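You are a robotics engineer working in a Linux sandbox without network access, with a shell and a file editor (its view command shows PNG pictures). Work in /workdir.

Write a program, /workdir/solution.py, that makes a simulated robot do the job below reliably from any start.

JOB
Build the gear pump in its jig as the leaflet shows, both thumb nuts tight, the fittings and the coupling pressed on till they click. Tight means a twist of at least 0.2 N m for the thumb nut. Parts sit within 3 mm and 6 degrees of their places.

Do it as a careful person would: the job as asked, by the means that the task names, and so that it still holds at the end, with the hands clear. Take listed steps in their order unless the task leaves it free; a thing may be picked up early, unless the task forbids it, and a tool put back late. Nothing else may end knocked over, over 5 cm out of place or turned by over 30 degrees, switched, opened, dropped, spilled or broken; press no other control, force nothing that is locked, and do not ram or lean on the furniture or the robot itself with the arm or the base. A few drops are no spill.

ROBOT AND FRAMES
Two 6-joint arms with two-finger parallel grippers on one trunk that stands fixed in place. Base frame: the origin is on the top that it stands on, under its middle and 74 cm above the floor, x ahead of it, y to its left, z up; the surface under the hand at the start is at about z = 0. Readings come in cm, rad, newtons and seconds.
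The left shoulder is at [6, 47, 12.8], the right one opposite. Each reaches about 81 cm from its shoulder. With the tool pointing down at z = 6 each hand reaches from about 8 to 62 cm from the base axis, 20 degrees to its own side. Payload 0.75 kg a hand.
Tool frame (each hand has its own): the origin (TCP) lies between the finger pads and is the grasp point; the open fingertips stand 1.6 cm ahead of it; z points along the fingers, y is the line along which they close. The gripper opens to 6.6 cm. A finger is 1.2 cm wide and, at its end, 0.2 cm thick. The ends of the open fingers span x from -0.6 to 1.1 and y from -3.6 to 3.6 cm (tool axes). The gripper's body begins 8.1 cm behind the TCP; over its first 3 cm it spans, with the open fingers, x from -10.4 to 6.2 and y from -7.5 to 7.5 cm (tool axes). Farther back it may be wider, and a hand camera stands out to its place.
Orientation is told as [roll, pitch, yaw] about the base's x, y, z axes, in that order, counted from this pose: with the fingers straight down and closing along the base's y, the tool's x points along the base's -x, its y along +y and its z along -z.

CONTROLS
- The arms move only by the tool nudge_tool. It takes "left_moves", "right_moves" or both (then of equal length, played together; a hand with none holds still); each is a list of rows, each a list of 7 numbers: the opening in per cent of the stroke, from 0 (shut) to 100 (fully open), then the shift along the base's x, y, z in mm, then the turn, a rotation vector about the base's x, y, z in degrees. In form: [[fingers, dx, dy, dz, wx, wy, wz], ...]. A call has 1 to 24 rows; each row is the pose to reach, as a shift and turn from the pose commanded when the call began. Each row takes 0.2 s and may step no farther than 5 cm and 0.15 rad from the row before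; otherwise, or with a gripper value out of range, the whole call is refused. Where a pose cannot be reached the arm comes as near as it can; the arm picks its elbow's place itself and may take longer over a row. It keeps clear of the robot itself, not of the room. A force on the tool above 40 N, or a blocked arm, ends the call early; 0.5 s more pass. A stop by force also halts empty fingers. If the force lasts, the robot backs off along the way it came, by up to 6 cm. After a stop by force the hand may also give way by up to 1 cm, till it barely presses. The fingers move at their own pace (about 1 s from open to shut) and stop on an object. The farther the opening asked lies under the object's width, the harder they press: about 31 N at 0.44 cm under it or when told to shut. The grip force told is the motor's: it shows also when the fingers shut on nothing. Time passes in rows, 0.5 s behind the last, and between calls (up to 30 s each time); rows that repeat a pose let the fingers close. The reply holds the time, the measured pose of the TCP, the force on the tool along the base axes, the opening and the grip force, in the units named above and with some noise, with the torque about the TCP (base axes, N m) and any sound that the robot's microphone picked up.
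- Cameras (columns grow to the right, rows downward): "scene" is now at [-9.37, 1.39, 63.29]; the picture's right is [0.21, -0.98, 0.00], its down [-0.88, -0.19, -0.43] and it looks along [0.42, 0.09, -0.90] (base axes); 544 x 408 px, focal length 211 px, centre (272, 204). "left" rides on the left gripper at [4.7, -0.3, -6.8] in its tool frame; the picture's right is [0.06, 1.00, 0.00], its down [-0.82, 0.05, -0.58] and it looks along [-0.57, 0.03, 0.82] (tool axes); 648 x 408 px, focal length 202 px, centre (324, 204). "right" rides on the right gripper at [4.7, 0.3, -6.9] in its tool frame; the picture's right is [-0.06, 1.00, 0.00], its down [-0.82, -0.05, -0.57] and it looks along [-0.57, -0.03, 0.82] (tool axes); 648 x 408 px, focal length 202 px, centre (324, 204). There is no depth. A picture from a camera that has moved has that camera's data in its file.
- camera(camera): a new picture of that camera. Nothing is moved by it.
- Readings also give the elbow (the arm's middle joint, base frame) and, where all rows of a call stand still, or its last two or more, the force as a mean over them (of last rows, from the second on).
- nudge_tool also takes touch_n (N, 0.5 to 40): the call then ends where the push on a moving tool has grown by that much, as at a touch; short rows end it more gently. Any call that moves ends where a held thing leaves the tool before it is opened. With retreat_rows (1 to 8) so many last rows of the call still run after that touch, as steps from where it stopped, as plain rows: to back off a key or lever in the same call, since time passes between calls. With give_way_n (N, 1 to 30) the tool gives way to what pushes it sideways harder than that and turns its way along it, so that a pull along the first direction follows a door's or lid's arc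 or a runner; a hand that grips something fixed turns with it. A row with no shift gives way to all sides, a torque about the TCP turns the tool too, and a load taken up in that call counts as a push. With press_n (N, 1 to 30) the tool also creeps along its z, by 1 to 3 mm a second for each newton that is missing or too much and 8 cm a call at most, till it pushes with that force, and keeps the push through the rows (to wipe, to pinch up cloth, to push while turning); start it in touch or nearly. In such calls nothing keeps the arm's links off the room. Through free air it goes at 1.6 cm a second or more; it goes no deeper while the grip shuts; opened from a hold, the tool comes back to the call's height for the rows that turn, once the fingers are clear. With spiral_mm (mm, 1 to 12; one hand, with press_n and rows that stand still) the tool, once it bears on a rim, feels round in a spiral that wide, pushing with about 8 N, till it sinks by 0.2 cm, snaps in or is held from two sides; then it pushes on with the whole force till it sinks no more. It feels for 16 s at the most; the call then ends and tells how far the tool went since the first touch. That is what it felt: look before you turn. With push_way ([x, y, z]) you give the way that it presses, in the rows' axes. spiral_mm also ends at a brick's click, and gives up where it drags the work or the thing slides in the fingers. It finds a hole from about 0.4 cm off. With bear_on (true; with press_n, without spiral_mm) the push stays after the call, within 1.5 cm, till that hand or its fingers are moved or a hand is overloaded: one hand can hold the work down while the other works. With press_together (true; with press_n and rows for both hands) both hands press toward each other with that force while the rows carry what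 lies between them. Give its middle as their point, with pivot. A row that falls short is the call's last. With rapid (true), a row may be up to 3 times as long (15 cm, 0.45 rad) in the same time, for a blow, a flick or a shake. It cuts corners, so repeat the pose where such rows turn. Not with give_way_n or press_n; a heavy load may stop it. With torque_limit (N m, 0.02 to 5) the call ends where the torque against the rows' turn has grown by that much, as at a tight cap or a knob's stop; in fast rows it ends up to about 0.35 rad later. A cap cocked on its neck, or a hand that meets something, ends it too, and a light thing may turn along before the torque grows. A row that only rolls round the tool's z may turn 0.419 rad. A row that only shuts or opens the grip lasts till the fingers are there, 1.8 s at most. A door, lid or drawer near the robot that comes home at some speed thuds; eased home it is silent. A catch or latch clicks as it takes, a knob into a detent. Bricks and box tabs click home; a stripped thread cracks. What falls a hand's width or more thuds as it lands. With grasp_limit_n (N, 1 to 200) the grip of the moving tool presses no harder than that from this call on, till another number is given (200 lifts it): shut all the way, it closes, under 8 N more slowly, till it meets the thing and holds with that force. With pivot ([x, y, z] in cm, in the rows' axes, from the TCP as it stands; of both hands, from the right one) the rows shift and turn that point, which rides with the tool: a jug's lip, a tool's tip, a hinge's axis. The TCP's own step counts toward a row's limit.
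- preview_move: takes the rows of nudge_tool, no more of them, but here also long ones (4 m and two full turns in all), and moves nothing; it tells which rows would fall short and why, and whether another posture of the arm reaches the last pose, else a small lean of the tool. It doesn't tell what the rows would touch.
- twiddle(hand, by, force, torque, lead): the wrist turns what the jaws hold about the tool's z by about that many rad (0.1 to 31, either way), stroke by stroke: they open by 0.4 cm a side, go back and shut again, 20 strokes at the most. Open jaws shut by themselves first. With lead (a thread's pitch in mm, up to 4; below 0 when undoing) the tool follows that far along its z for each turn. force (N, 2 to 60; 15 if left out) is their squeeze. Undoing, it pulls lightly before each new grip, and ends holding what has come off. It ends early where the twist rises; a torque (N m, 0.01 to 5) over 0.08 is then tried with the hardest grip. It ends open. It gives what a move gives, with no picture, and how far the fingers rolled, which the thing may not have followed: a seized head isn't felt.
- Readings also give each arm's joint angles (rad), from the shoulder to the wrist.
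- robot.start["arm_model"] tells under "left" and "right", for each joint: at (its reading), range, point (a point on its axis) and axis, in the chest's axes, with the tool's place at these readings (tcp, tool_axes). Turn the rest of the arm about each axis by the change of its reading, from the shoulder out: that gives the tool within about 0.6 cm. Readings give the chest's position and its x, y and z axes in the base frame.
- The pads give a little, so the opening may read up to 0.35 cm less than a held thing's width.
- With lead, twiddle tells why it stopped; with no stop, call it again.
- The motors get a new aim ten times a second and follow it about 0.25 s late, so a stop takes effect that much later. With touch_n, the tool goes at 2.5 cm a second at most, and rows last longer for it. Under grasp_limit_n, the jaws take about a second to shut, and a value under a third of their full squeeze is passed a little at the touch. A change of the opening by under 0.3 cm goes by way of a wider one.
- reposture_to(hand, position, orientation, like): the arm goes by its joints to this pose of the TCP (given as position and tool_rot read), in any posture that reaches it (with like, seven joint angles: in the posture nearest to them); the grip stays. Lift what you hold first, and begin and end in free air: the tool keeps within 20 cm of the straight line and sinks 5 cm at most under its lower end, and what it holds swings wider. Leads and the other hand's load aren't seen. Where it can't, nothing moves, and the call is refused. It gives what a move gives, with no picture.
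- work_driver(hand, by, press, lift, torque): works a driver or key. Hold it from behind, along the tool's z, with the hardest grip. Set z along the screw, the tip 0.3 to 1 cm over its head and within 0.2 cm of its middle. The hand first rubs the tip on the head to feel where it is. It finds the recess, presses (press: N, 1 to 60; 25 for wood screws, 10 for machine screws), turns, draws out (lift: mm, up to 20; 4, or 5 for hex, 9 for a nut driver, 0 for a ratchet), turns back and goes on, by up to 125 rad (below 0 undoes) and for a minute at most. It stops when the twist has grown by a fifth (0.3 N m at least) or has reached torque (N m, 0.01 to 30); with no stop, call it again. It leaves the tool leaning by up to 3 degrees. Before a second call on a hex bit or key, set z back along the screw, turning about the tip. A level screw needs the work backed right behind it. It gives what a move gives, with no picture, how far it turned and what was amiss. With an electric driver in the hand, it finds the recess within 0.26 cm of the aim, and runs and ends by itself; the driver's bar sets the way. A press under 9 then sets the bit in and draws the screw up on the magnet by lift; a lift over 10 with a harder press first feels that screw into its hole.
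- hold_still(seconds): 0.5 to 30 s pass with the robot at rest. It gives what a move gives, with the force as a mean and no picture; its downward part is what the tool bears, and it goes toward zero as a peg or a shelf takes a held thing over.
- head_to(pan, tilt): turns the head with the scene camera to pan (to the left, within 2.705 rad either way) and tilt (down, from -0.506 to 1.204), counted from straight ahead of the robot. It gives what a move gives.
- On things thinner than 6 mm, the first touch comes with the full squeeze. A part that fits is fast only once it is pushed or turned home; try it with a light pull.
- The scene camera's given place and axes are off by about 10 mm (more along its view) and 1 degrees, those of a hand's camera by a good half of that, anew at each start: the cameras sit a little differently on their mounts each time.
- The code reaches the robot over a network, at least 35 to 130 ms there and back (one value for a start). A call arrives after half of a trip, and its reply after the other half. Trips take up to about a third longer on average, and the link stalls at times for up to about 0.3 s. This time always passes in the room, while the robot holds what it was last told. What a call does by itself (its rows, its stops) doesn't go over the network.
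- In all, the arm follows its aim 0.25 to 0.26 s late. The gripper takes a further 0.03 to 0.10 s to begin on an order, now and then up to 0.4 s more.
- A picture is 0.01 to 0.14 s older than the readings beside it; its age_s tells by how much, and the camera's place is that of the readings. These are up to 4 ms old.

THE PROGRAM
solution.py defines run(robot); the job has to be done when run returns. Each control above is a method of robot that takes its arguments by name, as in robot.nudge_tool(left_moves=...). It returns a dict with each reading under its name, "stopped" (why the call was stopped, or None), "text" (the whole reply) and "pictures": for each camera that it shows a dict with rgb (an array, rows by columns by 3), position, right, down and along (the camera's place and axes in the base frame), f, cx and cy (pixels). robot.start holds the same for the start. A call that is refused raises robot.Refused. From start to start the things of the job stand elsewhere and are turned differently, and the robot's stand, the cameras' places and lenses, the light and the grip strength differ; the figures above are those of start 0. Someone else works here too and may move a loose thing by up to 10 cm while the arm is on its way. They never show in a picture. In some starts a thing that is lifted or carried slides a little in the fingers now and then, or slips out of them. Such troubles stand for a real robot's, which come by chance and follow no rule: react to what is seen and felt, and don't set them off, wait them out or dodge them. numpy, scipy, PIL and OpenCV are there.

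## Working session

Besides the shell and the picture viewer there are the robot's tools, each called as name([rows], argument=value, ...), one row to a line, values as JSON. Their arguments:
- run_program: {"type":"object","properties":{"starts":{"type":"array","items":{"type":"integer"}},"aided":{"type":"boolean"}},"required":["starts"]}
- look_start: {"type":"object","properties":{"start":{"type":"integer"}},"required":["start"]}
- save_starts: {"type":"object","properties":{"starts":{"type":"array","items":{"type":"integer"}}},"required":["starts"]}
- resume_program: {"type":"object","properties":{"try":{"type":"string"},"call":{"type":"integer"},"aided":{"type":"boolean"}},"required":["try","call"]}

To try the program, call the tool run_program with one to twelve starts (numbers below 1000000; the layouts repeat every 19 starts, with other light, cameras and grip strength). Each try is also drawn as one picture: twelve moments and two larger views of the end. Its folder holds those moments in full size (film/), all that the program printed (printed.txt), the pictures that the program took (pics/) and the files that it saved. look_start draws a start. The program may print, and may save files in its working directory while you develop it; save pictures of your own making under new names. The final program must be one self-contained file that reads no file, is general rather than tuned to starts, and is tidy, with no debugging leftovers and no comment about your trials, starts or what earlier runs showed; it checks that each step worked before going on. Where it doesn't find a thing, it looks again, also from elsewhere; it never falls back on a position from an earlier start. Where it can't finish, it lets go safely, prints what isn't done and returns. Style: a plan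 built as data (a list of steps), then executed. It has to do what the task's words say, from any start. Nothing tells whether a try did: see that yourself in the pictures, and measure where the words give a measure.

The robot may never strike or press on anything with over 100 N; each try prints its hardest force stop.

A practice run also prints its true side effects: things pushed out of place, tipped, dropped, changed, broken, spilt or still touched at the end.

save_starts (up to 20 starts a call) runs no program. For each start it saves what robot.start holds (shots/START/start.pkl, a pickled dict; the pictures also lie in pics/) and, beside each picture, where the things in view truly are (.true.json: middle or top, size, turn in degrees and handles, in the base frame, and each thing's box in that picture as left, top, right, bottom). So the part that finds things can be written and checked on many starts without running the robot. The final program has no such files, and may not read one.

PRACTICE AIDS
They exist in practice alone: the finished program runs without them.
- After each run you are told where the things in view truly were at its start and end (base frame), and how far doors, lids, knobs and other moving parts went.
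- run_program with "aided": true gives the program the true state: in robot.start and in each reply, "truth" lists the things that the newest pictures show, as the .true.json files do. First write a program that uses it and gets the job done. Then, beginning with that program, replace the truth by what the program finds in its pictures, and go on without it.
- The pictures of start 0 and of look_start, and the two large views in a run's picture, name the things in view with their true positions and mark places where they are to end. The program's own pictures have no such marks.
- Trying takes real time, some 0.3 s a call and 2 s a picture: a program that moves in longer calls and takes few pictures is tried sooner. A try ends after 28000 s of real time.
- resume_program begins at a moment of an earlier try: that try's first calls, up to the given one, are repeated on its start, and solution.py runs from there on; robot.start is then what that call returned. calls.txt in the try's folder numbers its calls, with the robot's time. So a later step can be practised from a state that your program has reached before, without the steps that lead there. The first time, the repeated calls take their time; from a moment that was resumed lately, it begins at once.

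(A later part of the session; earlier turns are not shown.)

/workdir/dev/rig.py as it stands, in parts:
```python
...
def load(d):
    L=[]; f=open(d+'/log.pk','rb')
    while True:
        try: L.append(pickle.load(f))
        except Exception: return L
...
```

run_program(starts=[80,81,82,83,84,85,86,87,88,89])

```text
start 80: the program ran to its end; ended at 1180 s after 826 calls; force stops 0; side effects: none; picture: runs/031_start80/film.png
truly, at the start (base frame, cm): idler axle middle [45.0, -3.3, 1.9], turned 16.0 degrees; drive gear middle [30.1, -5.7, 3.1], turned -9.0 degrees; idler gear middle [15.1, -13.2, 0.7], turned -171.0 degrees; gear housing middle [31.3, 17.1, 0.8], turned -106.0 degrees; pump cover middle [54.3, 24.7, 0.6], turned 17.0 degrees; flanged bush middle [24.9, 3.0, 1.0], turned 44.0 degrees; small washer middle [21.9, -9.6, 1.4], turned -101.0 degrees; inlet fitting middle [48.5, -34.5, 1.6], turned -124.0 degrees; outlet fitting middle [39.8, -27.6, 1.6], turned -29.0 degrees; thumb nut middle [32.6, -21.6, 1.2], turned 59.0 degrees; thumb nut middle [48.6, 0.6, 1.2], turned -98.0 degrees; drive coupling middle [45.1, -12.2, 1.5], turned -151.0 degrees; pump base middle [36.5, -6.0, 3.8], turned -90.0 degrees; ribbed rest middle [21.4, -12.1, 0.6], turned -101.0 degrees; fitting block middle [26.0, -28.5, 0.9], turned -90.0 degrees; shaft block middle [14.0, 5.1, 0.9], turned -113.0 degrees
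truly, at the end (base frame, cm): gear housing middle [36.5, -6.0, 3.8], turned -90.0 degrees; pump cover middle [36.5, -5.9, 5.1], turned -90.0 degrees; small washer middle [36.6, -0.6, 5.8], turned -51.0 degrees; outlet fitting middle [38.3, -5.9, 6.4], turned -103.0 degrees; thumb nut middle [36.5, -11.4, 7.2], turned 127.0 degrees; thumb nut middle [36.5, -0.6, 7.2], turned 179.0 degrees; drive coupling middle [36.5, -4.4, 8.4], turned -104.0 degrees; fitting block middle [26.0, -28.5, 0.9], turned -90.0 degrees; pump carton middle [65.5, -51.0, 5.5], turned -95.0 degrees; ribbed rest middle [21.3, -12.3, 0.6], turned -101.0 degrees
The pump is built.

start 81: the program ran to its end; ended at 1086 s after 745 calls; force stops 0; side effects: none; picture: runs/031_start81/film.png
truly, at the start (base frame, cm): idler axle middle [1.7, 27.7, 1.9], turned -118.0 degrees; drive gear middle [8.1, 15.8, 3.1], turned -120.0 degrees; idler gear middle [14.8, -0.9, 0.7], turned 93.0 degrees; gear housing middle [39.7, 0.8, 0.8], turned -91.0 degrees; pump cover middle [35.2, 17.8, 0.6], turned -112.0 degrees; flanged bush middle [40.2, -13.7, 1.0], turned -115.0 degrees; small washer middle [11.1, -11.0, 1.4], turned -60.0 degrees; small washer middle [13.7, -15.5, 1.4], turned -60.0 degrees; inlet fitting middle [-3.2, -25.6, 1.6], turned 62.0 degrees; outlet fitting middle [4.0, -31.5, 1.6], turned -107.0 degrees; thumb nut middle [28.5, -22.7, 1.2], turned -51.0 degrees; thumb nut middle [27.7, -38.1, 1.2], turned -139.0 degrees; drive coupling middle [2.5, -22.0, 1.5], turned 159.0 degrees; pump base middle [26.5, -6.0, 3.8], turned -90.0 degrees; pump leaflet middle [54.7, -8.5, 13.3], turned -90.0 degrees; shaft block middle [20.6, 15.7, 0.9], turned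 -78.0 degrees
truly, at the end (base frame, cm): dowel middle [28.1, -9.9, 3.6], turned 78.0 degrees; dowel middle [28.1, -2.1, 3.6], turned -56.0 degrees; idler axle middle [26.5, -7.5, 3.7], turned -85.0 degrees; drive gear middle [26.5, -4.5, 5.0], turned 119.0 degrees; gear housing middle [26.5, -6.0, 3.8], turned -90.0 degrees; pump cover middle [26.5, -6.1, 5.1], turned -90.0 degrees; flanged bush middle [26.5, -4.5, 5.7], turned -111.0 degrees; small washer middle [26.6, -0.6, 5.8], turned -24.0 degrees; small washer middle [26.4, -11.3, 5.8], turned -34.0 degrees; inlet fitting middle [24.7, -6.1, 6.4], turned -14.0 degrees; outlet fitting middle [28.3, -6.1, 6.4], turned -61.0 degrees; thumb nut middle [26.5, -0.6, 7.2], turned 170.0 degrees; thumb nut middle [26.5, -11.4, 7.2], turned 108.0 degrees; drive coupling middle [26.5, -4.5, 8.4], turned 145.0 degrees; pump carton middle [55.5, -51.0, 5.5], turned -95.0 degrees; fitting block middle [16.0, -28.5, 0.9], turned -90.0 degrees
Fitting the housing: the housing is not where it was.
The pump is built.

start 82: the program ran to its end; ended at 1104 s after 725 calls; force stops 0; side effects: none; picture: runs/031_start82/film.png
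truly, at the start (base frame, cm): idler axle middle [43.6, 6.9, 1.9], turned 132.0 degrees; drive gear middle [11.5, 27.6, 3.1], turned -46.0 degrees; idler gear middle [49.5, 7.1, 0.7], turned -12.0 degrees; gear housing middle [26.3, 15.8, 0.8], turned -62.0 degrees; pump cover middle [45.3, 24.3, 0.6], turned -118.0 degrees; flanged bush middle [35.7, -22.9, 1.0], turned -143.0 degrees; small washer middle [21.4, -8.8, 1.4], turned -64.0 degrees; small washer middle [23.7, -13.5, 1.4], turned -64.0 degrees; inlet fitting middle [41.8, -30.2, 1.6], turned -107.0 degrees; outlet fitting middle [26.6, -2.9, 1.6], turned 11.0 degrees; thumb nut middle [43.6, -36.3, 1.2], turned 123.0 degrees; thumb nut middle [49.4, -21.6, 1.2], turned -65.0 degrees; drive coupling middle [48.9, -15.9, 1.5], turned -95.0 degrees; pump base middle [36.5, -6.0, 3.8], turned -90.0 degrees; ribbed rest middle [22.5, -11.2, 0.6], turned -64.0 degrees; fitting block middle [26.0, -28.5, 0.9], turned -90.0 degrees
truly, at the end (base frame, cm): dowel middle [38.1, -9.9, 3.6], turned 80.0 degrees; dowel middle [38.1, -2.1, 3.6], turned -57.0 degrees; idler axle middle [36.5, -7.5, 3.7], turned 115.0 degrees; drive gear middle [36.5, -4.5, 5.0], turned -2.0 degrees; gear housing middle [36.5, -6.0, 3.8], turned -90.0 degrees; pump cover middle [36.6, -6.0, 5.1], turned -90.0 degrees; small washer middle [36.5, -0.6, 5.8], turned -38.0 degrees; small washer middle [36.5, -11.4, 5.8], turned -46.0 degrees; inlet fitting middle [34.8, -6.0, 6.4], turned -93.0 degrees; thumb nut middle [36.5, -11.4, 7.2], turned 5.0 degrees; thumb nut middle [36.5, -0.6, 7.2], turned -168.0 degrees; drive coupling middle [36.6, -4.5, 8.4], turned -35.0 degrees; fitting block middle [26.0, -28.5, 0.9], turned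 -90.0 degrees; pump carton middle [65.5, -51.0, 5.5], turned -95.0 degrees; shaft block middle [16.3, 14.9, 0.9], turned -89.0 degrees; ribbed rest middle [22.5, -11.3, 0.6], turned -65.0 degrees
The pump is built.

start 83: the program ran to its end; ended at 1344 s after 901 calls; force stops 0; side effects: none; picture: runs/031_start83/film.png
truly, at the start (base frame, cm): idler axle middle [33.4, 6.9, 1.9], turned -158.0 degrees; drive gear middle [17.9, 29.4, 3.1], turned -101.0 degrees; idler gear middle [1.0, 9.5, 0.7], turned -3.0 degrees; gear housing middle [25.6, 20.6, 0.8], turned -96.0 degrees; pump cover middle [36.4, 16.8, 0.6], turned -120.0 degrees; flanged bush middle [38.2, 1.3, 1.0], turned 98.0 degrees; small washer middle [11.4, -12.6, 1.4], turned -61.0 degrees; small washer middle [13.9, -17.1, 1.4], turned -61.0 degrees; inlet fitting middle [38.2, -24.4, 1.6], turned -168.0 degrees; outlet fitting middle [31.6, -21.4, 1.6], turned 81.0 degrees; thumb nut middle [19.2, -39.2, 1.2], turned -169.0 degrees; thumb nut middle [39.0, -13.3, 1.2], turned 30.0 degrees; drive coupling middle [21.9, -21.8, 1.5], turned -61.0 degrees; pump base middle [26.5, -6.0, 3.8], turned -90.0 degrees; pump leaflet middle [54.5, -5.9, 13.3], turned -87.0 degrees; ribbed rest middle [12.7, -14.9, 0.6], turned -61.0 degrees
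truly, at the end (base frame, cm): dowel middle [28.1, -2.1, 3.6], turned -45.0 degrees; idler axle middle [26.5, -7.5, 3.7], turned -169.0 degrees; drive gear middle [26.5, -4.5, 5.0], turned -30.0 degrees; gear housing middle [26.5, -6.0, 3.8], turned -90.0 degrees; pump cover middle [26.5, -6.0, 5.1], turned -90.0 degrees; flanged bush middle [26.5, -4.5, 5.7], turned -39.0 degrees; small washer middle [26.5, -0.6, 5.8], turned -38.0 degrees; small washer middle [26.5, -11.4, 5.8], turned -32.0 degrees; inlet fitting middle [24.7, -6.0, 6.4], turned -150.0 degrees; outlet fitting middle [28.3, -6.0, 6.4], turned 171.0 degrees; thumb nut middle [26.5, -11.4, 7.2], turned 78.0 degrees; thumb nut middle [26.5, -0.6, 7.2], turned -101.0 degrees; drive coupling middle [26.5, -4.5, 8.4], turned -15.0 degrees; pump carton middle [55.5, -51.0, 5.5], turned -95.0 degrees; fitting block middle [16.0, -28.5, 0.9], turned -90.0 degrees
Fitting the dowel: the dowel does not go in.
Fitting the thumb nut: the thumb nut was missed by the fingers.
Fitting the thumb nut: the thumb nut was missed by the fingers.
Fitting the thumb nut: the thumb nut was missed by the fingers.
Fitting the thumb nut: the thumb nut was missed by the fingers.
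The pump is built.

start 84: the program ran to its end; ended at 1067 s after 735 calls; force stops 0; side effects: none; picture: runs/031_start84/film.png
truly, at the start (base frame, cm): dowel middle [24.2, 26.9, 2.3], turned -81.0 degrees; dowel middle [24.8, 22.9, 2.3], turned -81.0 degrees; drive gear middle [8.2, 16.2, 3.1], turned -6.0 degrees; idler gear middle [35.9, 30.3, 0.7], turned 147.0 degrees; gear housing middle [34.4, 16.9, 0.8], turned -85.0 degrees; pump cover middle [42.9, 18.4, 0.6], turned -94.0 degrees; flanged bush middle [34.7, -39.7, 1.0], turned -73.0 degrees; small washer middle [23.6, -7.9, 1.4], turned -89.0 degrees; inlet fitting middle [42.0, -19.3, 1.6], turned 39.0 degrees; outlet fitting middle [27.6, -18.1, 1.6], turned -145.0 degrees; thumb nut middle [26.3, 1.8, 1.2], turned 7.0 degrees; thumb nut middle [45.3, -31.2, 1.2], turned 61.0 degrees; drive coupling middle [15.3, -21.6, 1.5], turned -58.0 degrees; pump base middle [36.5, -6.0, 3.8], turned -90.0 degrees; ribbed rest middle [23.7, -10.5, 0.6], turned -89.0 degrees; shaft block middle [25.2, 20.4, 0.9], turned -81.0 degrees
truly, at the end (base frame, cm): dowel middle [38.2, -9.9, 3.6], turned 56.0 degrees; dowel middle [38.2, -2.1, 3.6], turned -79.0 degrees; idler axle middle [36.6, -7.5, 3.7], turned 169.0 degrees; drive gear middle [36.6, -4.4, 5.0], turned 31.0 degrees; gear housing middle [36.6, -6.0, 3.8], turned -90.0 degrees; pump cover middle [36.6, -5.9, 5.1], turned -90.0 degrees; small washer middle [36.6, -0.6, 5.8], turned -128.0 degrees; small washer middle [36.6, -11.3, 5.8], turned -53.0 degrees; outlet fitting middle [38.4, -5.9, 6.4], turned 125.0 degrees; thumb nut middle [36.6, -0.5, 7.2], turned 85.0 degrees; thumb nut middle [36.6, -11.4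, 7.2], turned -55.0 degrees; drive coupling middle [36.6, -4.4, 8.4], turned -32.0 degrees; fitting block middle [26.0, -28.5, 0.9], turned -90.0 degrees; shaft block middle [25.2, 20.9, 0.9], turned -82.0 degrees; pump carton middle [65.5, -51.0, 5.5], turned -95.0 degrees; ribbed rest middle [23.6, -10.6, 0.6], turned -89.0 degrees
The pump is built.

start 85: the program ran to its end; ended at 1939 s after 872 calls; force stops 1, the hardest at 40 N; side effects: none; picture: runs/031_start85/film.png
truly, at the start (base frame, cm): dowel middle [25.5, 25.6, 2.3], turned -101.0 degrees; dowel middle [24.8, 21.7, 2.3], turned -101.0 degrees; idler axle middle [50.8, 2.0, 1.9], turned 15.0 degrees; drive gear middle [5.4, 13.8, 3.1], turned 27.0 degrees; idler gear middle [19.5, 3.9, 0.7], turned 153.0 degrees; gear housing middle [35.7, 17.9, 0.8], turned -94.0 degrees; pump cover middle [52.2, 20.4, 0.6], turned -176.0 degrees; flanged bush middle [28.1, 0.9, 1.0], turned -75.0 degrees; small washer middle [21.0, -6.8, 1.4], turned -67.0 degrees; small washer middle [23.1, -11.6, 1.4], turned -67.0 degrees; inlet fitting middle [42.7, -36.3, 1.6], turned -91.0 degrees; outlet fitting middle [40.7, -20.7, 1.6], turned -164.0 degrees; thumb nut middle [45.5, -21.9, 1.2], turned 51.0 degrees; thumb nut middle [11.1, -27.7, 1.2], turned -143.0 degrees; drive coupling middle [50.0, -11.0, 1.5], turned -13.0 degrees; shaft block middle [24.3, 19.2, 0.9], turned -101.0 degrees
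truly, at the end (base frame, cm): dowel middle [38.1, -9.9, 3.6], turned 57.0 degrees; idler axle middle [36.5, -7.6, 3.7], turned 8.0 degrees; drive gear middle [37.5, -1.4, 4.5], turned -57.0 degrees; idler gear middle [19.7, 3.5, 0.7], turned 149.0 degrees; gear housing middle [35.7, 17.9, 0.8], turned -94.0 degrees; pump cover middle [52.2, 20.4, 0.6], turned -176.0 degrees; flanged bush middle [28.1, 0.9, 1.0], turned -75.0 degrees; small washer middle [23.1, -11.6, 1.4], turned -67.0 degrees; inlet fitting middle [42.7, -36.3, 1.6], turned -91.0 degrees; outlet fitting middle [40.7, -20.7, 1.6], turned -164.0 degrees; thumb nut middle [45.5, -21.9, 1.2], turned 51.0 degrees; thumb nut middle [11.1, -27.7, 1.2], turned -143.0 degrees; drive coupling middle [50.0, -11.0, 1.5], turned -13.0 degrees; fitting block middle [26.0, -28.5, 0.9], turned -90.0 degrees; shaft block middle [24.2, 19.3, 0.9], turned -100.0 degrees; pump carton middle [65.5, -51.0, 5.5], turned -95.0 degrees
Fitting the idler gear: the idler gear was missed by the fingers.
Fitting the idler gear: the idler gear is not held as it should be.
Fitting the idler gear: the idler gear is not where it was.
Fitting the idler gear: the idler gear was missed by the fingers.
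Fitting the idler gear: the idler gear is not held as it should be.
Fitting the idler gear: the right arm was stopped on its way.
Fitting the idler gear: the right arm was stopped on its way.
Fitting the idler gear: the idler gear is not where it was.
Fitting the idler gear: the idler gear was missed by the fingers.
Stopped: the idler gear could not be fitted. Not fitted: idler gear, housing, cover, washer, washer, bush, thumb nut, thumb nut, inlet fitting, outlet fitting, coupling.

start 86: the program ran to its end; ended at 1144 s after 810 calls; force stops 0; side effects: none; picture: runs/031_start86/film.png
truly, at the start (base frame, cm): idler axle middle [16.6, 5.3, 1.9], turned -93.0 degrees; drive gear middle [39.9, -4.6, 3.1], turned 125.0 degrees; idler gear middle [8.5, 1.9, 0.7], turned 117.0 degrees; gear housing middle [25.3, 15.1, 0.8], turned 87.0 degrees; pump cover middle [36.8, 14.4, 0.6], turned 92.0 degrees; flanged bush middle [28.9, -25.5, 1.0], turned -28.0 degrees; small washer middle [14.7, -6.3, 1.4], turned -96.0 degrees; small washer middle [14.2, -11.5, 1.4], turned -96.0 degrees; inlet fitting middle [23.5, 4.1, 2.4], turned -33.0 degrees; outlet fitting middle [32.3, -9.3, 1.6], turned -90.0 degrees; thumb nut middle [8.1, -26.6, 1.2], turned -158.0 degrees; thumb nut middle [0.8, -32.4, 1.2], turned 57.0 degrees; drive coupling middle [23.0, -32.6, 1.5], turned 158.0 degrees; pump base middle [26.5, -6.0, 3.8], turned -90.0 degrees; pump leaflet middle [55.4, -6.8, 13.3], turned -87.0 degrees; shaft block middle [15.8, 23.6, 0.9], turned -96.0 degrees
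truly, at the end (base frame, cm): dowel middle [28.2, -9.9, 3.6], turned 56.0 degrees; dowel middle [28.2, -2.1, 3.6], turned -78.0 degrees; idler axle middle [26.6, -7.5, 3.7], turned -109.0 degrees; drive gear middle [26.6, -4.4, 5.0], turned 150.0 degrees; gear housing middle [26.6, -6.0, 3.8], turned -90.0 degrees; pump cover middle [26.6, -6.0, 5.1], turned -90.0 degrees; flanged bush middle [26.6, -4.5, 5.7], turned 2.0 degrees; small washer middle [26.5, -0.6, 5.8], turned -19.0 degrees; small washer middle [26.5, -11.3, 5.8], turned 155.0 degrees; inlet fitting middle [24.8, -6.0, 6.4], turned -105.0 degrees; outlet fitting middle [28.4, -6.0, 6.4], turned 45.0 degrees; thumb nut middle [26.6, -0.5, 7.2], turned 36.0 degrees; thumb nut middle [26.6, -11.3, 7.2], turned -159.0 degrees; drive coupling middle [26.6, -4.4, 8.4], turned -158.0 degrees; pump carton middle [55.5, -51.0, 5.5], turned -95.0 degrees; fitting block middle [16.0, -28.5, 0.9], turned -90.0 degrees
The pump is built.

start 87: the program ran to its end; ended at 1083 s after 726 calls; force stops 0; side effects: none; picture: runs/031_start87/film.png
truly, at the start (base frame, cm): dowel middle [23.4, 20.9, 2.3], turned -85.0 degrees; dowel middle [23.7, 16.9, 2.3], turned -85.0 degrees; idler axle middle [23.7, 31.2, 1.9], turned 77.0 degrees; drive gear middle [14.7, 17.3, 3.1], turned 17.0 degrees; idler gear middle [26.8, 1.4, 0.7], turned -51.0 degrees; gear housing middle [37.9, 33.5, 0.8], turned -123.0 degrees; pump cover middle [48.5, 1.4, 0.6], turned 101.0 degrees; flanged bush middle [19.3, 1.6, 1.0], turned -15.0 degrees; small washer middle [26.8, -8.0, 1.4], turned -81.0 degrees; small washer middle [27.6, -13.1, 1.4], turned -81.0 degrees; inlet fitting middle [48.3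, -25.4, 1.6], turned 135.0 degrees; outlet fitting middle [36.3, -23.2, 1.6], turned 47.0 degrees; thumb nut middle [42.7, -17.1, 1.2], turned -31.0 degrees; thumb nut middle [50.5, -13.6, 1.2], turned 127.0 degrees; drive coupling middle [35.7, -37.8, 1.5], turned -19.0 degrees; pump base middle [36.5, -6.0, 3.8], turned -90.0 degrees
truly, at the end (base frame, cm): gear housing middle [36.6, -6.0, 3.8], turned -90.0 degrees; pump cover middle [36.5, -5.9, 5.1], turned -90.0 degrees; small washer middle [36.6, -0.6, 5.8], turned -98.0 degrees; small washer middle [36.5, -11.4, 5.8], turned -37.0 degrees; inlet fitting middle [34.7, -5.9, 6.4], turned 151.0 degrees; thumb nut middle [36.5, -0.6, 7.2], turned 91.0 degrees; thumb nut middle [36.5, -11.4, 7.2], turned -21.0 degrees; drive coupling middle [36.5, -4.5, 8.4], turned 56.0 degrees; fitting block middle [26.0, -28.5, 0.9], turned -90.0 degrees; pump carton middle [65.5, -51.0, 5.5], turned -95.0 degrees; shaft block middle [23.8, 14.7, 0.9], turned -85.0 degrees; ribbed rest middle [27.1, -10.8, 0.6], turned -81.0 degrees
The pump is built.

start 88: the program ran to its end; ended at 2252 s after 1011 calls; force stops 4, the hardest at 42 N; side effects: none; picture: runs/031_start88/film.png
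truly, at the start (base frame, cm): dowel middle [26.0, 25.1, 2.3], turned -90.0 degrees; dowel middle [26.0, 21.1, 2.3], turned -90.0 degrees; idler axle middle [24.5, -5.7, 1.9], turned -148.0 degrees; drive gear middle [31.8, 16.7, 3.1], turned 153.0 degrees; idler gear middle [49.1, -4.7, 0.7], turned 47.0 degrees; gear housing middle [11.8, 10.0, 0.8], turned 29.0 degrees; pump cover middle [39.3, 21.7, 0.6], turned -87.0 degrees; flanged bush middle [36.1, 7.5, 1.0], turned 15.0 degrees; small washer middle [27.2, -12.5, 1.4], turned -91.0 degrees; small washer middle [27.1, -17.7, 1.4], turned -91.0 degrees; inlet fitting middle [16.6, -15.8, 1.6], turned -93.0 degrees; outlet fitting middle [25.1, 3.0, 1.6], turned -18.0 degrees; thumb nut middle [47.7, -25.4, 1.2], turned 54.0 degrees; thumb nut middle [42.9, -15.6, 1.2], turned -132.0 degrees; drive coupling middle [33.9, -31.2, 1.5], turned 161.0 degrees; pump base middle [36.5, -6.0, 3.8], turned -90.0 degrees
truly, at the end (base frame, cm): drive gear middle [31.1, -7.0, 5.0], turned -143.0 degrees; gear housing middle [32.7, -6.9, 3.8], turned 3.0 degrees; pump cover middle [32.7, -6.9, 5.1], turned 3.0 degrees; flanged bush middle [31.1, -7.0, 5.7], turned -6.0 degrees; small washer middle [27.3, -7.2, 5.9], turned -177.0 degrees; inlet fitting middle [16.6, -15.8, 1.6], turned -93.0 degrees; outlet fitting middle [25.1, 3.0, 1.6], turned -18.0 degrees; thumb nut middle [47.7, -25.4, 1.2], turned 54.0 degrees; thumb nut middle [27.2, -7.2, 7.5], turned 127.0 degrees; drive coupling middle [33.9, -31.2, 1.5], turned 161.0 degrees; fitting block middle [26.0, -28.5, 0.9], turned -90.0 degrees; shaft block middle [26.0, 18.7, 0.9], turned -90.0 degrees; pump carton middle [65.5, -51.0, 5.5], turned -95.0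 degrees; ribbed rest middle [27.1, -15.2, 0.6], turned -91.0 degrees
Fitting the drive gear: the drive gear is not where it was.
Fitting the drive gear: the drive gear is not held as it should be.
Fitting the drive gear: the drive gear was put down without being made out.
Fitting the thumb nut: the thumb nut has left the fingers.
Fitting the thumb nut: the thumb nut has left the fingers.
Fitting the thumb nut: the thumb nut has left the fingers.
Stopped: the thumb nut is nowhere to be seen. Not fitted: thumb nut, thumb nut, inlet fitting, outlet fitting, coupling.

start 89: the program ran to its end; ended at 1679 s after 938 calls; force stops 0; side effects: none; picture: runs/031_start89/film.png
truly, at the start (base frame, cm): drive gear middle [20.0, 12.3, 3.1], turned -18.0 degrees; idler gear middle [4.5, 24.3, 0.7], turned 35.0 degrees; gear housing middle [27.0, 41.1, 0.8], turned 3.0 degrees; pump cover middle [32.0, 29.1, 0.6], turned -96.0 degrees; flanged bush middle [5.1, -27.2, 1.0], turned 123.0 degrees; thumb nut middle [33.3, 3.2, 1.2], turned 29.0 degrees; thumb nut middle [28.9, -28.6, 1.2], turned -86.0 degrees; drive coupling middle [40.5, -25.6, 1.5], turned 12.0 degrees; pump carton middle [55.5, -41.0, 5.5], turned -95.0 degrees; shaft block middle [18.3, 25.3, 0.9], turned -104.0 degrees; fitting block middle [16.0, -18.5, 0.9], turned -90.0 degrees; pump leaflet middle [55.7, 12.8, 13.3], turned -89.0 degrees
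truly, at the end (base frame, cm): dowel middle [28.1, 0.2, 3.6], turned -10.0 degrees; dowel middle [28.1, 8.0, 3.6], turned -92.0 degrees; idler axle middle [26.6, 2.5, 3.7], turned 152.0 degrees; drive gear middle [26.5, 5.6, 5.0], turned -1.0 degrees; gear housing middle [26.5, 4.0, 3.8], turned -90.0 degrees; pump cover middle [26.6, 4.1, 5.1], turned -90.0 degrees; flanged bush middle [26.6, 5.6, 5.7], turned -100.0 degrees; small washer middle [26.5, 9.5, 5.8], turned -144.0 degrees; small washer middle [26.6, -1.3, 5.8], turned -14.0 degrees; inlet fitting middle [24.8, 4.1, 6.4], turned 151.0 degrees; outlet fitting middle [28.4, 4.1, 6.4], turned 172.0 degrees; thumb nut middle [26.5, 9.4, 7.2], turned 0.0 degrees; thumb nut middle [26.5, -1.4, 7.2], turned 18.0 degrees; drive coupling middle [26.5, 5.6, 8.4], turned 72.0 degrees; pump carton middle [55.5, -41.0, 5.5], turned -95.0 degrees; shaft block middle [18.2, 25.7, 0.9], turned -103.0 degrees
Fitting the thumb nut: the thumb nut has left the fingers.
Fitting the thumb nut: the thumb nut has left the fingers.
Fitting the thumb nut: the thumb nut has left the fingers.
Fitting the thumb nut: the thumb nut has left the fingers.
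The pump is built.
```

View /workdir/runs/031_start88/film.png

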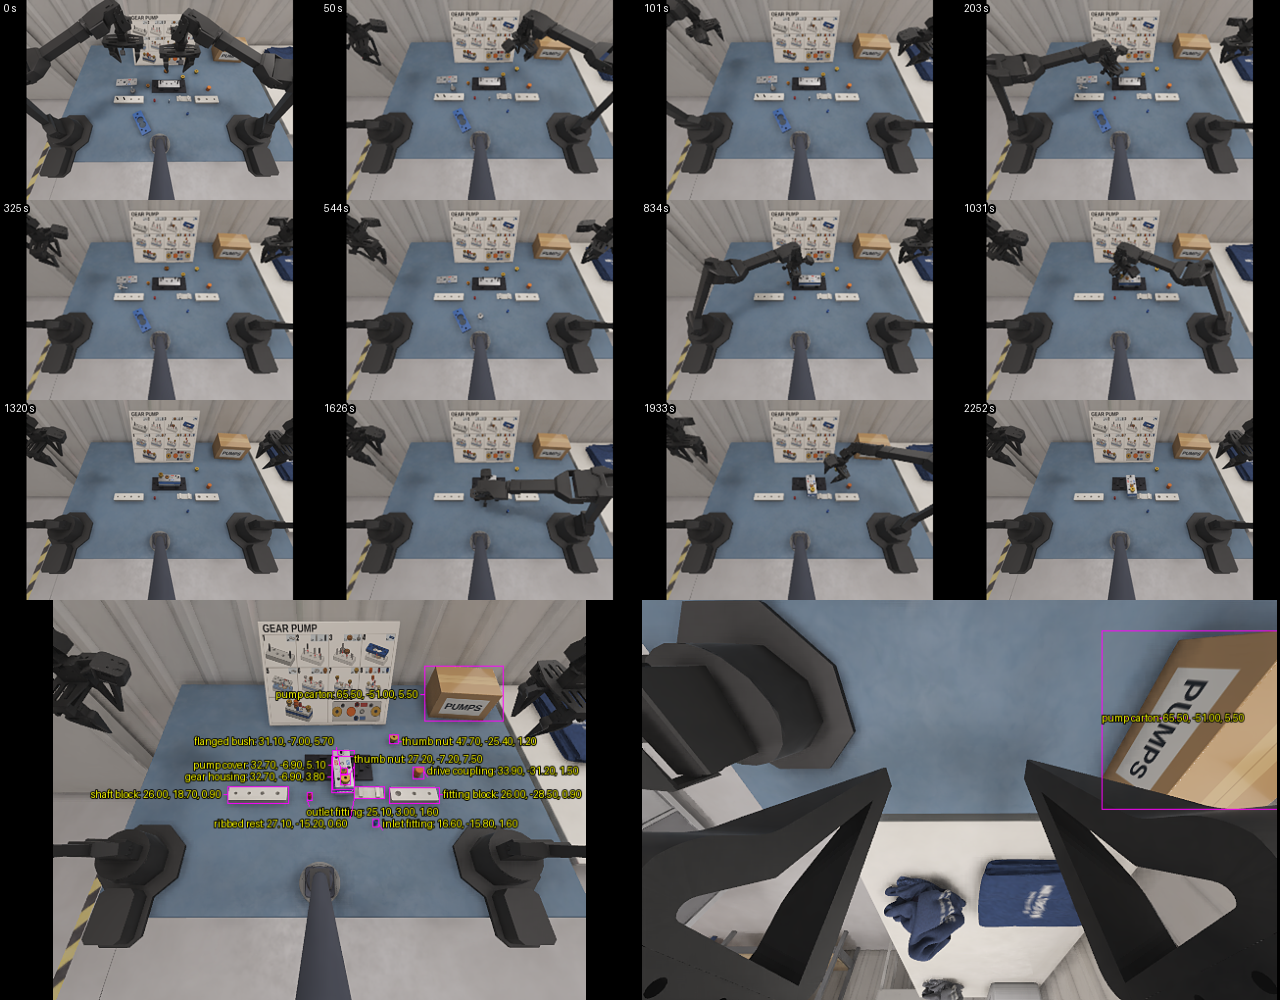

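```bash
cd /workdir; ls runs/031_start88 runs/031_start88/pics | head -30; ls runs/031_start88/pics | wc -l; cat runs/031_start88/printed.txt; tail -5 runs/031_start88/calls.txt; grep -v -E 'nudge_tool$|camera$' runs/031_start88/calls.txt | head -40
```

```text
runs/031_start88:
calls.txt
film
film.png
pics
printed.txt
solution.py

runs/031_start88/pics:
000_left.json
000_left.png
000_right.json
000_right.png
000_scene.json
000_scene.png
007_scene.json
007_scene.png
010_left.json
010_left.png
013_left.json
013_left.png
015_left.json
015_left.png
018_left.json
018_left.png
021_left.json
021_left.png
023_left.json
023_left.png
026_left.json
570
Fitting the drive gear: the drive gear is not where it was.
Fitting the drive gear: the drive gear is not held as it should be.
Fitting the drive gear: the drive gear was put down without being made out.
Fitting the thumb nut: the thumb nut has left the fingers.
Fitting the thumb nut: the thumb nut has left the fingers.
Fitting the thumb nut: the thumb nut has left the fingers.
Stopped: the thumb nut is nowhere to be seen. Not fitted: thumb nut, thumb nut, inlet fitting, outlet fitting, coupling.
1007 2211.4 s camera
1008 2216.9 s nudge_tool
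1009 2217.7 s nudge_tool
1010 2217.8 s camera
1011 2252.0 s nudge_tool
1 0.8 s reposture_to
3 4.7 s reposture_to
5 9.4 s head_to
575 894.0 s reposture_to
680 1055.8 s reposture_to
761 1320.3 s head_to
783 1394.2 s reposture_to
829 1541.7 s reposture_to
917 1835.8 s head_to
985 2082.4 s head_to
```

```bash
cd /workdir; cat > dev/pics.py <<'E'
"""Contact sheet of a run's pictures: RUN a-b [crop]"""
import sys,glob,cv2,numpy as np,os,json
run=sys.argv[1]; a,b=map(int,sys.argv[2].split('-')); crop=len(sys.argv)>3
fs=[f for f in glob.glob(f'/workdir/runs/{run}/pics/*.png') if a<=int(os.path.basename(f).split('_')[0])<=b]
fs.sort(key=lambda f:int(os.path.basename(f).split('_')[0])); ims=[]
for f in fs[:30]:
    im=cv2.imread(f)
    if 'scene' not in f:
        im=im[::-1,::-1]
        if crop: im=im[90:330,164:484]
    im=cv2.resize(im,(320,240) if len(fs)>12 else (400,300),interpolation=cv2.INTER_AREA if not crop else cv2.INTER_CUBIC)
    j=json.load(open(f[:-4]+'.json'))
    cv2.putText(im,os.path.basename(f)[:-4]+' '+str(np.round(j.get('position',[0]),0)),(4,14),0,0.45,(0,255,255),1); ims.append(im)
n=5 if len(fs)>12 else 4
while len(ims)%n: ims.append(ims[0]*0)
cv2.imwrite('/workdir/tmp/a.png',np.vstack([np.hstack(ims[i:i+n]) for i in range(0,len(ims),n)])); print(len(fs))
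E
sed -n 660,860p runs/031_start88/calls.txt | awk '{printf "%s:%s:%s ",$1,$2,substr($4,1,1)}'; ./py dev/pics.py 031_start88 690-850 c
```

```text
660:1021.8:n 661:1022.8:n 662:1023.9:n 663:1024.9:n 664:1026.0:n 665:1027.0:n 666:1028.0:n 667:1029.2:n 668:1031.2:n 669:1032.3:n 670:1033.7:n 671:1039.1:n 672:1042.9:n 673:1044.3:n 674:1047.8:n 675:1048.9:n 676:1050.2:n 677:1051.7:n 678:1053.1:n 679:1054.5:n 680:1055.8:r 681:1057.8:n 682:1057.9:c 683:1062.8:n 684:1062.9:c 685:1066.3:n 686:1066.4:c 687:1084.5:n 688:1089.9:n 689:1091.5:n 690:1091.6:c 691:1097.1:n 692:1099.1:n 693:1099.2:c 694:1101.9:n 695:1102.0:c 696:1103.4:n 697:1103.6:c 698:1106.2:n 699:1106.3:c 700:1110.9:n 701:1115.0:n 702:1115.1:c 703:1119.5:n 704:1119.7:c 705:1123.1:n 706:1123.2:c 707:1128.1:n 708:1128.2:c 709:1159.6:n 710:1163.0:n 711:1163.1:c 712:1167.5:n 713:1167.6:c 714:1172.7:n 715:1172.8:c 716:1203.2:n 717:1207.8:n 718:1207.9:c 719:1213.4:n 720:1216.6:n 721:1216.8:c 722:1218.9:n 723:1219.0:c 724:1254.5:n 725:1259.4:n 726:1259.5:c 727:1264.9:n 728:1266.2:n 729:1266.3:c 730:1268.5:n 731:1268.6:c 732:1271.0:n 733:1271.2:c 734:1273.6:n 735:1273.7:c 736:1276.7:n 737:1276.8:c 738:1278.9:n 739:1279.0:c 740:1281.4:n 741:1281.5:c 742:1285.4:n 743:1290.8:n 744:1294.8:n 745:1294.9:c 746:1298.2:n 747:1298.3:c 748:1299.5:n 749:1299.6:c 750:1301.7:n 751:1301.8:c 752:1304.2:n 753:1304.3:c 754:1307.8:n 755:1307.9:c 756:1312.1:n 757:1312.3:c 758:1316.1:n 759:1316.2:c 760:1319.2:n 761:1320.3:h 762:1320.5:c 763:1331.6:n 764:1336.6:n 765:1336.7:c 766:1340.7:n 767:1340.8:c 768:1344.9:n 769:1345.0:c 770:1379.3:n 771:1379.4:c 772:1380.8:n 773:1382.0:n 774:1382.2:c 775:1383.5:n 776:1384.9:n 777:1385.9:n 778:1387.3:n 779:1388.7:n 780:1390.0:n 781:1391.5:n 782:1393.1:n 783:1394.2:r 784:1398.4:n 785:1404.1:n 786:1405.3:n 787:1405.4:c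 788:1409.3:n 789:1409.4:c 790:1414.9:n 791:1420.3:n 792:1420.5:c 793:1442.0:n 794:1446.1:n 795:1446.2:c 796:1451.8:n 797:1453.1:n 798:1453.2:c 799:1455.3:n 800:1455.4:c 801:1458.8:n 802:1458.9:c 803:1463.4:n 804:1467.2:n 805:1467.3:c 806:1469.8:n 807:1469.9:c 808:1476.6:n 809:1479.8:n 810:1479.9:c 811:1484.6:n 812:1484.7:c 813:1490.2:n 814:1490.3:c 815:1525.7:n 816:1525.8:c 817:1527.2:n 818:1528.2:n 819:1528.3:c 820:1529.6:n 821:1531.0:n 822:1532.5:n 823:1533.9:n 824:1535.9:n 825:1536.0:c 826:1537.4:n 827:1538.8:n 828:1540.5:n 829:1541.7:r 830:1547.4:n 831:1547.5:c 832:1551.2:n 833:1551.3:c 834:1556.0:n 835:1556.2:c 836:1577.8:n 837:1582.1:n 838:1582.2:c 839:1585.0:n 840:1585.1:c 841:1589.6:n 842:1595.2:n 843:1596.8:n 844:1596.9:c 845:1599.0:n 846:1599.1:c 847:1602.5:n 848:1602.6:c 849:1606.5:n 850:1606.6:c 851:1614.3:n 852:1616.7:n 853:1616.8:c 854:1619.9:n 855:1620.2:c 856:1625.7:n 857:1627.7:n 858:1627.8:c 859:1638.7:n 860:1643.4:n 44
```

View /workdir/tmp/a.png

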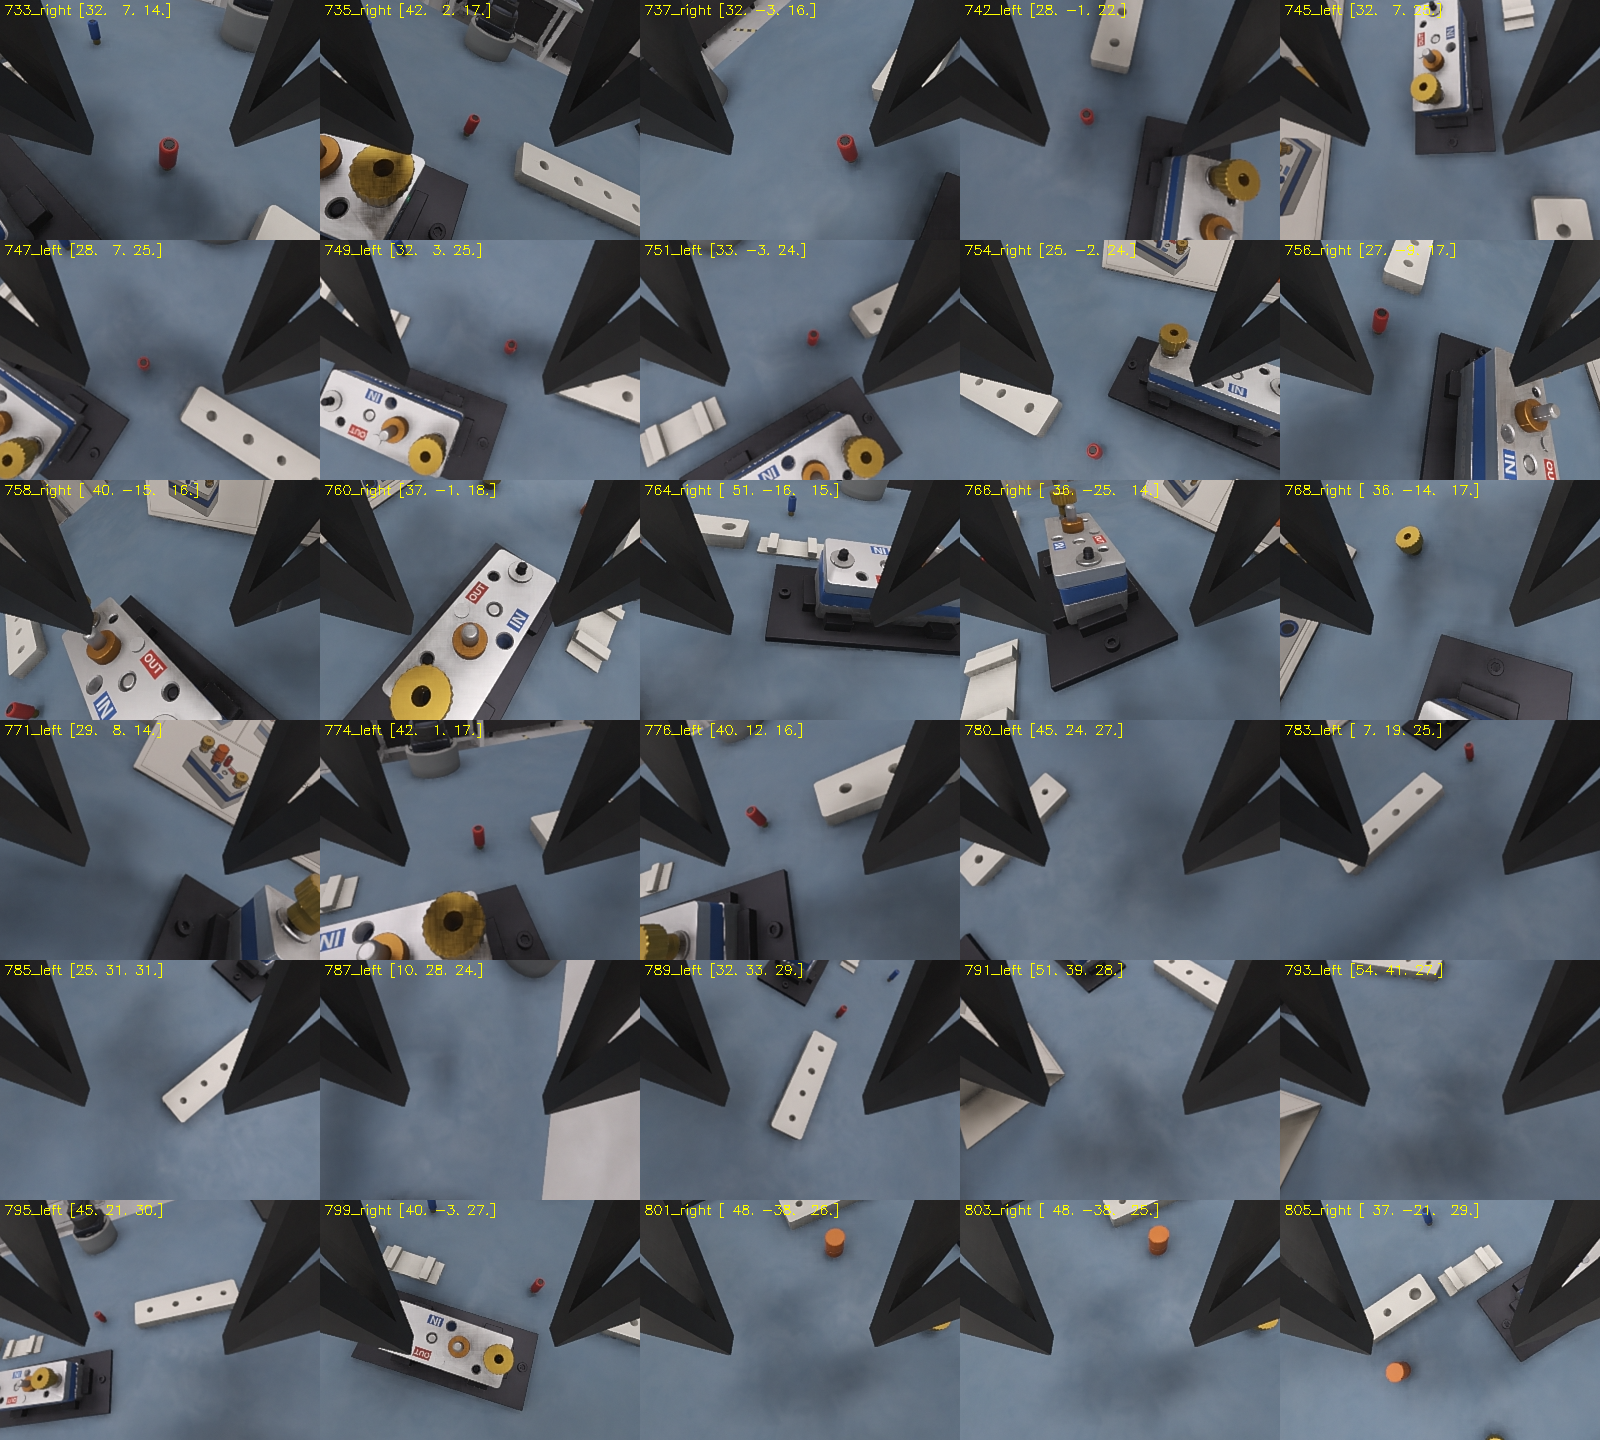

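```bash
cd /workdir; cat runs/031_start88/pics/733_right.json; ls runs/031_start88/pics/*.png | sed 's/.*\///' | sort -n | awk '{printf "%s ",$1}' | sed 's/.png//g' | cut -c1400-2600; echo; sed -n 630,662p runs/031_start88/calls.txt | awk '{printf "%s:%s:%s ",$1,$2,substr($4,1,1)}'; grep -c camera runs/031_start88/calls.txt
```

```text
{"position": [31.81, 7.12, 13.68], "right": [0.5842, -0.8093, 0.0613], "down": [-0.6225, -0.3982, 0.6737], "along": [-0.5208, -0.4317, -0.7364], "f": 202.2, "cx": 324.0, "cy": 204.0, "age_s": 0.041}left 627_right 630_right 636_right 638_right 640_right 644_right 647_right 733_right 735_right 737_right 742_left 745_left 747_left 749_left 751_left 754_right 756_right 758_right 760_right 764_right 766_right 768_right 771_left 774_left 776_left 780_left 783_left 785_left 787_left 789_left 791_left 793_left 795_left 799_right 801_right 803_right 805_right 807_right 809_right 811_right 813_right 816_scene 819_right 821_right 823_right 825_right 828_right 842_left 844_left 847_left 850_left 853_left 855_left 857_left 861_right 863_right 866_right 868_right 870_right 872_right 875_right 881_right 888_right 890_right 892_right 895_left 897_left 901_right 903_right 905_right 907_right 910_right 912_right 916_right 919_left 922_left 924_left 927_right 929_right 931_right 936_left 938_left 940_left 942_left 944_left 946_left 948_left 950_left 952_left 954_left 956_left 960_right 962_right 964_right 966_right 968_right 971_right 973_right 975_right 978_scene 981_right 983_right 985_right 989_left 991_left 993_left 998_right 1000_right 1002_right 1004_right 1006_right 1008_right 1012_left 1014_left 1017_left 1019_left 1021_left 1023_left 1025_left 1027_left 1031_right 1033_right 1035_right 

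630:986.0:n 631:987.0:n 632:988.0:n 633:989.1:n 634:990.1:n 635:991.1:n 636:992.1:n 637:993.1:n 638:994.1:n 639:995.1:n 640:996.1:n 641:997.1:n 642:998.4:n 643:1000.5:n 644:1001.5:n 645:1002.5:n 646:1004.0:n 647:1008.7:n 648:1009.7:n 649:1010.7:n 650:1011.7:n 651:1012.7:n 652:1013.7:n 653:1014.7:n 654:1015.7:n 655:1016.8:n 656:1017.8:n 657:1018.8:n 658:1019.8:n 659:1020.8:n 660:1021.8:n 661:1022.8:n 662:1023.9:n 282
```

```bash
cd /workdir; ./py dev/pics.py 031_start88 625-737 c; sed -n 575,632p runs/031_start88/calls.txt | awk '{printf "%s:%.1f:%s ",$1,$2-t,substr($4,1,1); t=$2}'; echo; sed -n 632,690p runs/031_start88/calls.txt | awk '{printf "%s:%.1f:%s ",$1,$2-t,substr($4,1,1); t=$2}'; ls runs/031_start88/film
```

```text
10
575:894.0:r 576:4.6:n 577:5.4:n 578:0.9:n 579:0.1:c 580:1.4:n 581:1.2:n 582:0.1:c 583:1.4:n 584:1.4:n 585:1.4:n 586:1.4:n 587:5.3:n 588:0.1:c 589:1.5:n 590:0.1:c 591:4.3:n 592:0.1:c 593:1.8:n 594:1.2:n 595:0.1:c 596:1.5:n 597:1.0:n 598:0.1:c 599:1.1:n 600:1.0:n 601:1.0:n 602:1.0:n 603:1.0:n 604:1.2:n 605:1.0:n 606:1.0:n 607:1.0:n 608:1.0:n 609:4.6:n 610:1.2:n 611:3.6:n 612:1.0:n 613:1.0:n 614:1.5:n 615:5.4:n 616:3.9:n 617:1.2:n 618:3.4:n 619:1.0:n 620:1.0:n 621:1.4:n 622:6.9:n 623:1.1:n 624:1.0:n 625:1.0:n 626:1.1:n 627:1.0:n 628:1.0:n 629:1.0:n 630:1.0:n 631:1.0:n 632:1.0:n 
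632:988.0:n 633:1.1:n 634:1.0:n 635:1.0:n 636:1.0:n 637:1.0:n 638:1.0:n 639:1.0:n 640:1.0:n 641:1.0:n 642:1.3:n 643:2.1:n 644:1.0:n 645:1.0:n 646:1.5:n 647:4.7:n 648:1.0:n 649:1.0:n 650:1.0:n 651:1.0:n 652:1.0:n 653:1.0:n 654:1.0:n 655:1.1:n 656:1.0:n 657:1.0:n 658:1.0:n 659:1.0:n 660:1.0:n 661:1.0:n 662:1.1:n 663:1.0:n 664:1.1:n 665:1.0:n 666:1.0:n 667:1.2:n 668:2.0:n 669:1.1:n 670:1.4:n 671:5.4:n 672:3.8:n 673:1.4:n 674:3.5:n 675:1.1:n 676:1.3:n 677:1.5:n 678:1.4:n 679:1.4:n 680:1.3:r 681:2.0:n 682:0.1:c 683:4.9:n 684:0.1:c 685:3.4:n 686:0.1:c 687:18.1:n 688:5.4:n 689:1.6:n 690:0.1:c 00_0s.png
01_50s.png
02_101s.png
03_203s.png
04_325s.png
05_544s.png
06_834s.png
07_1031s.png
08_1320s.png
09_1626s.png
10_1933s.png
11_2252s.png
```

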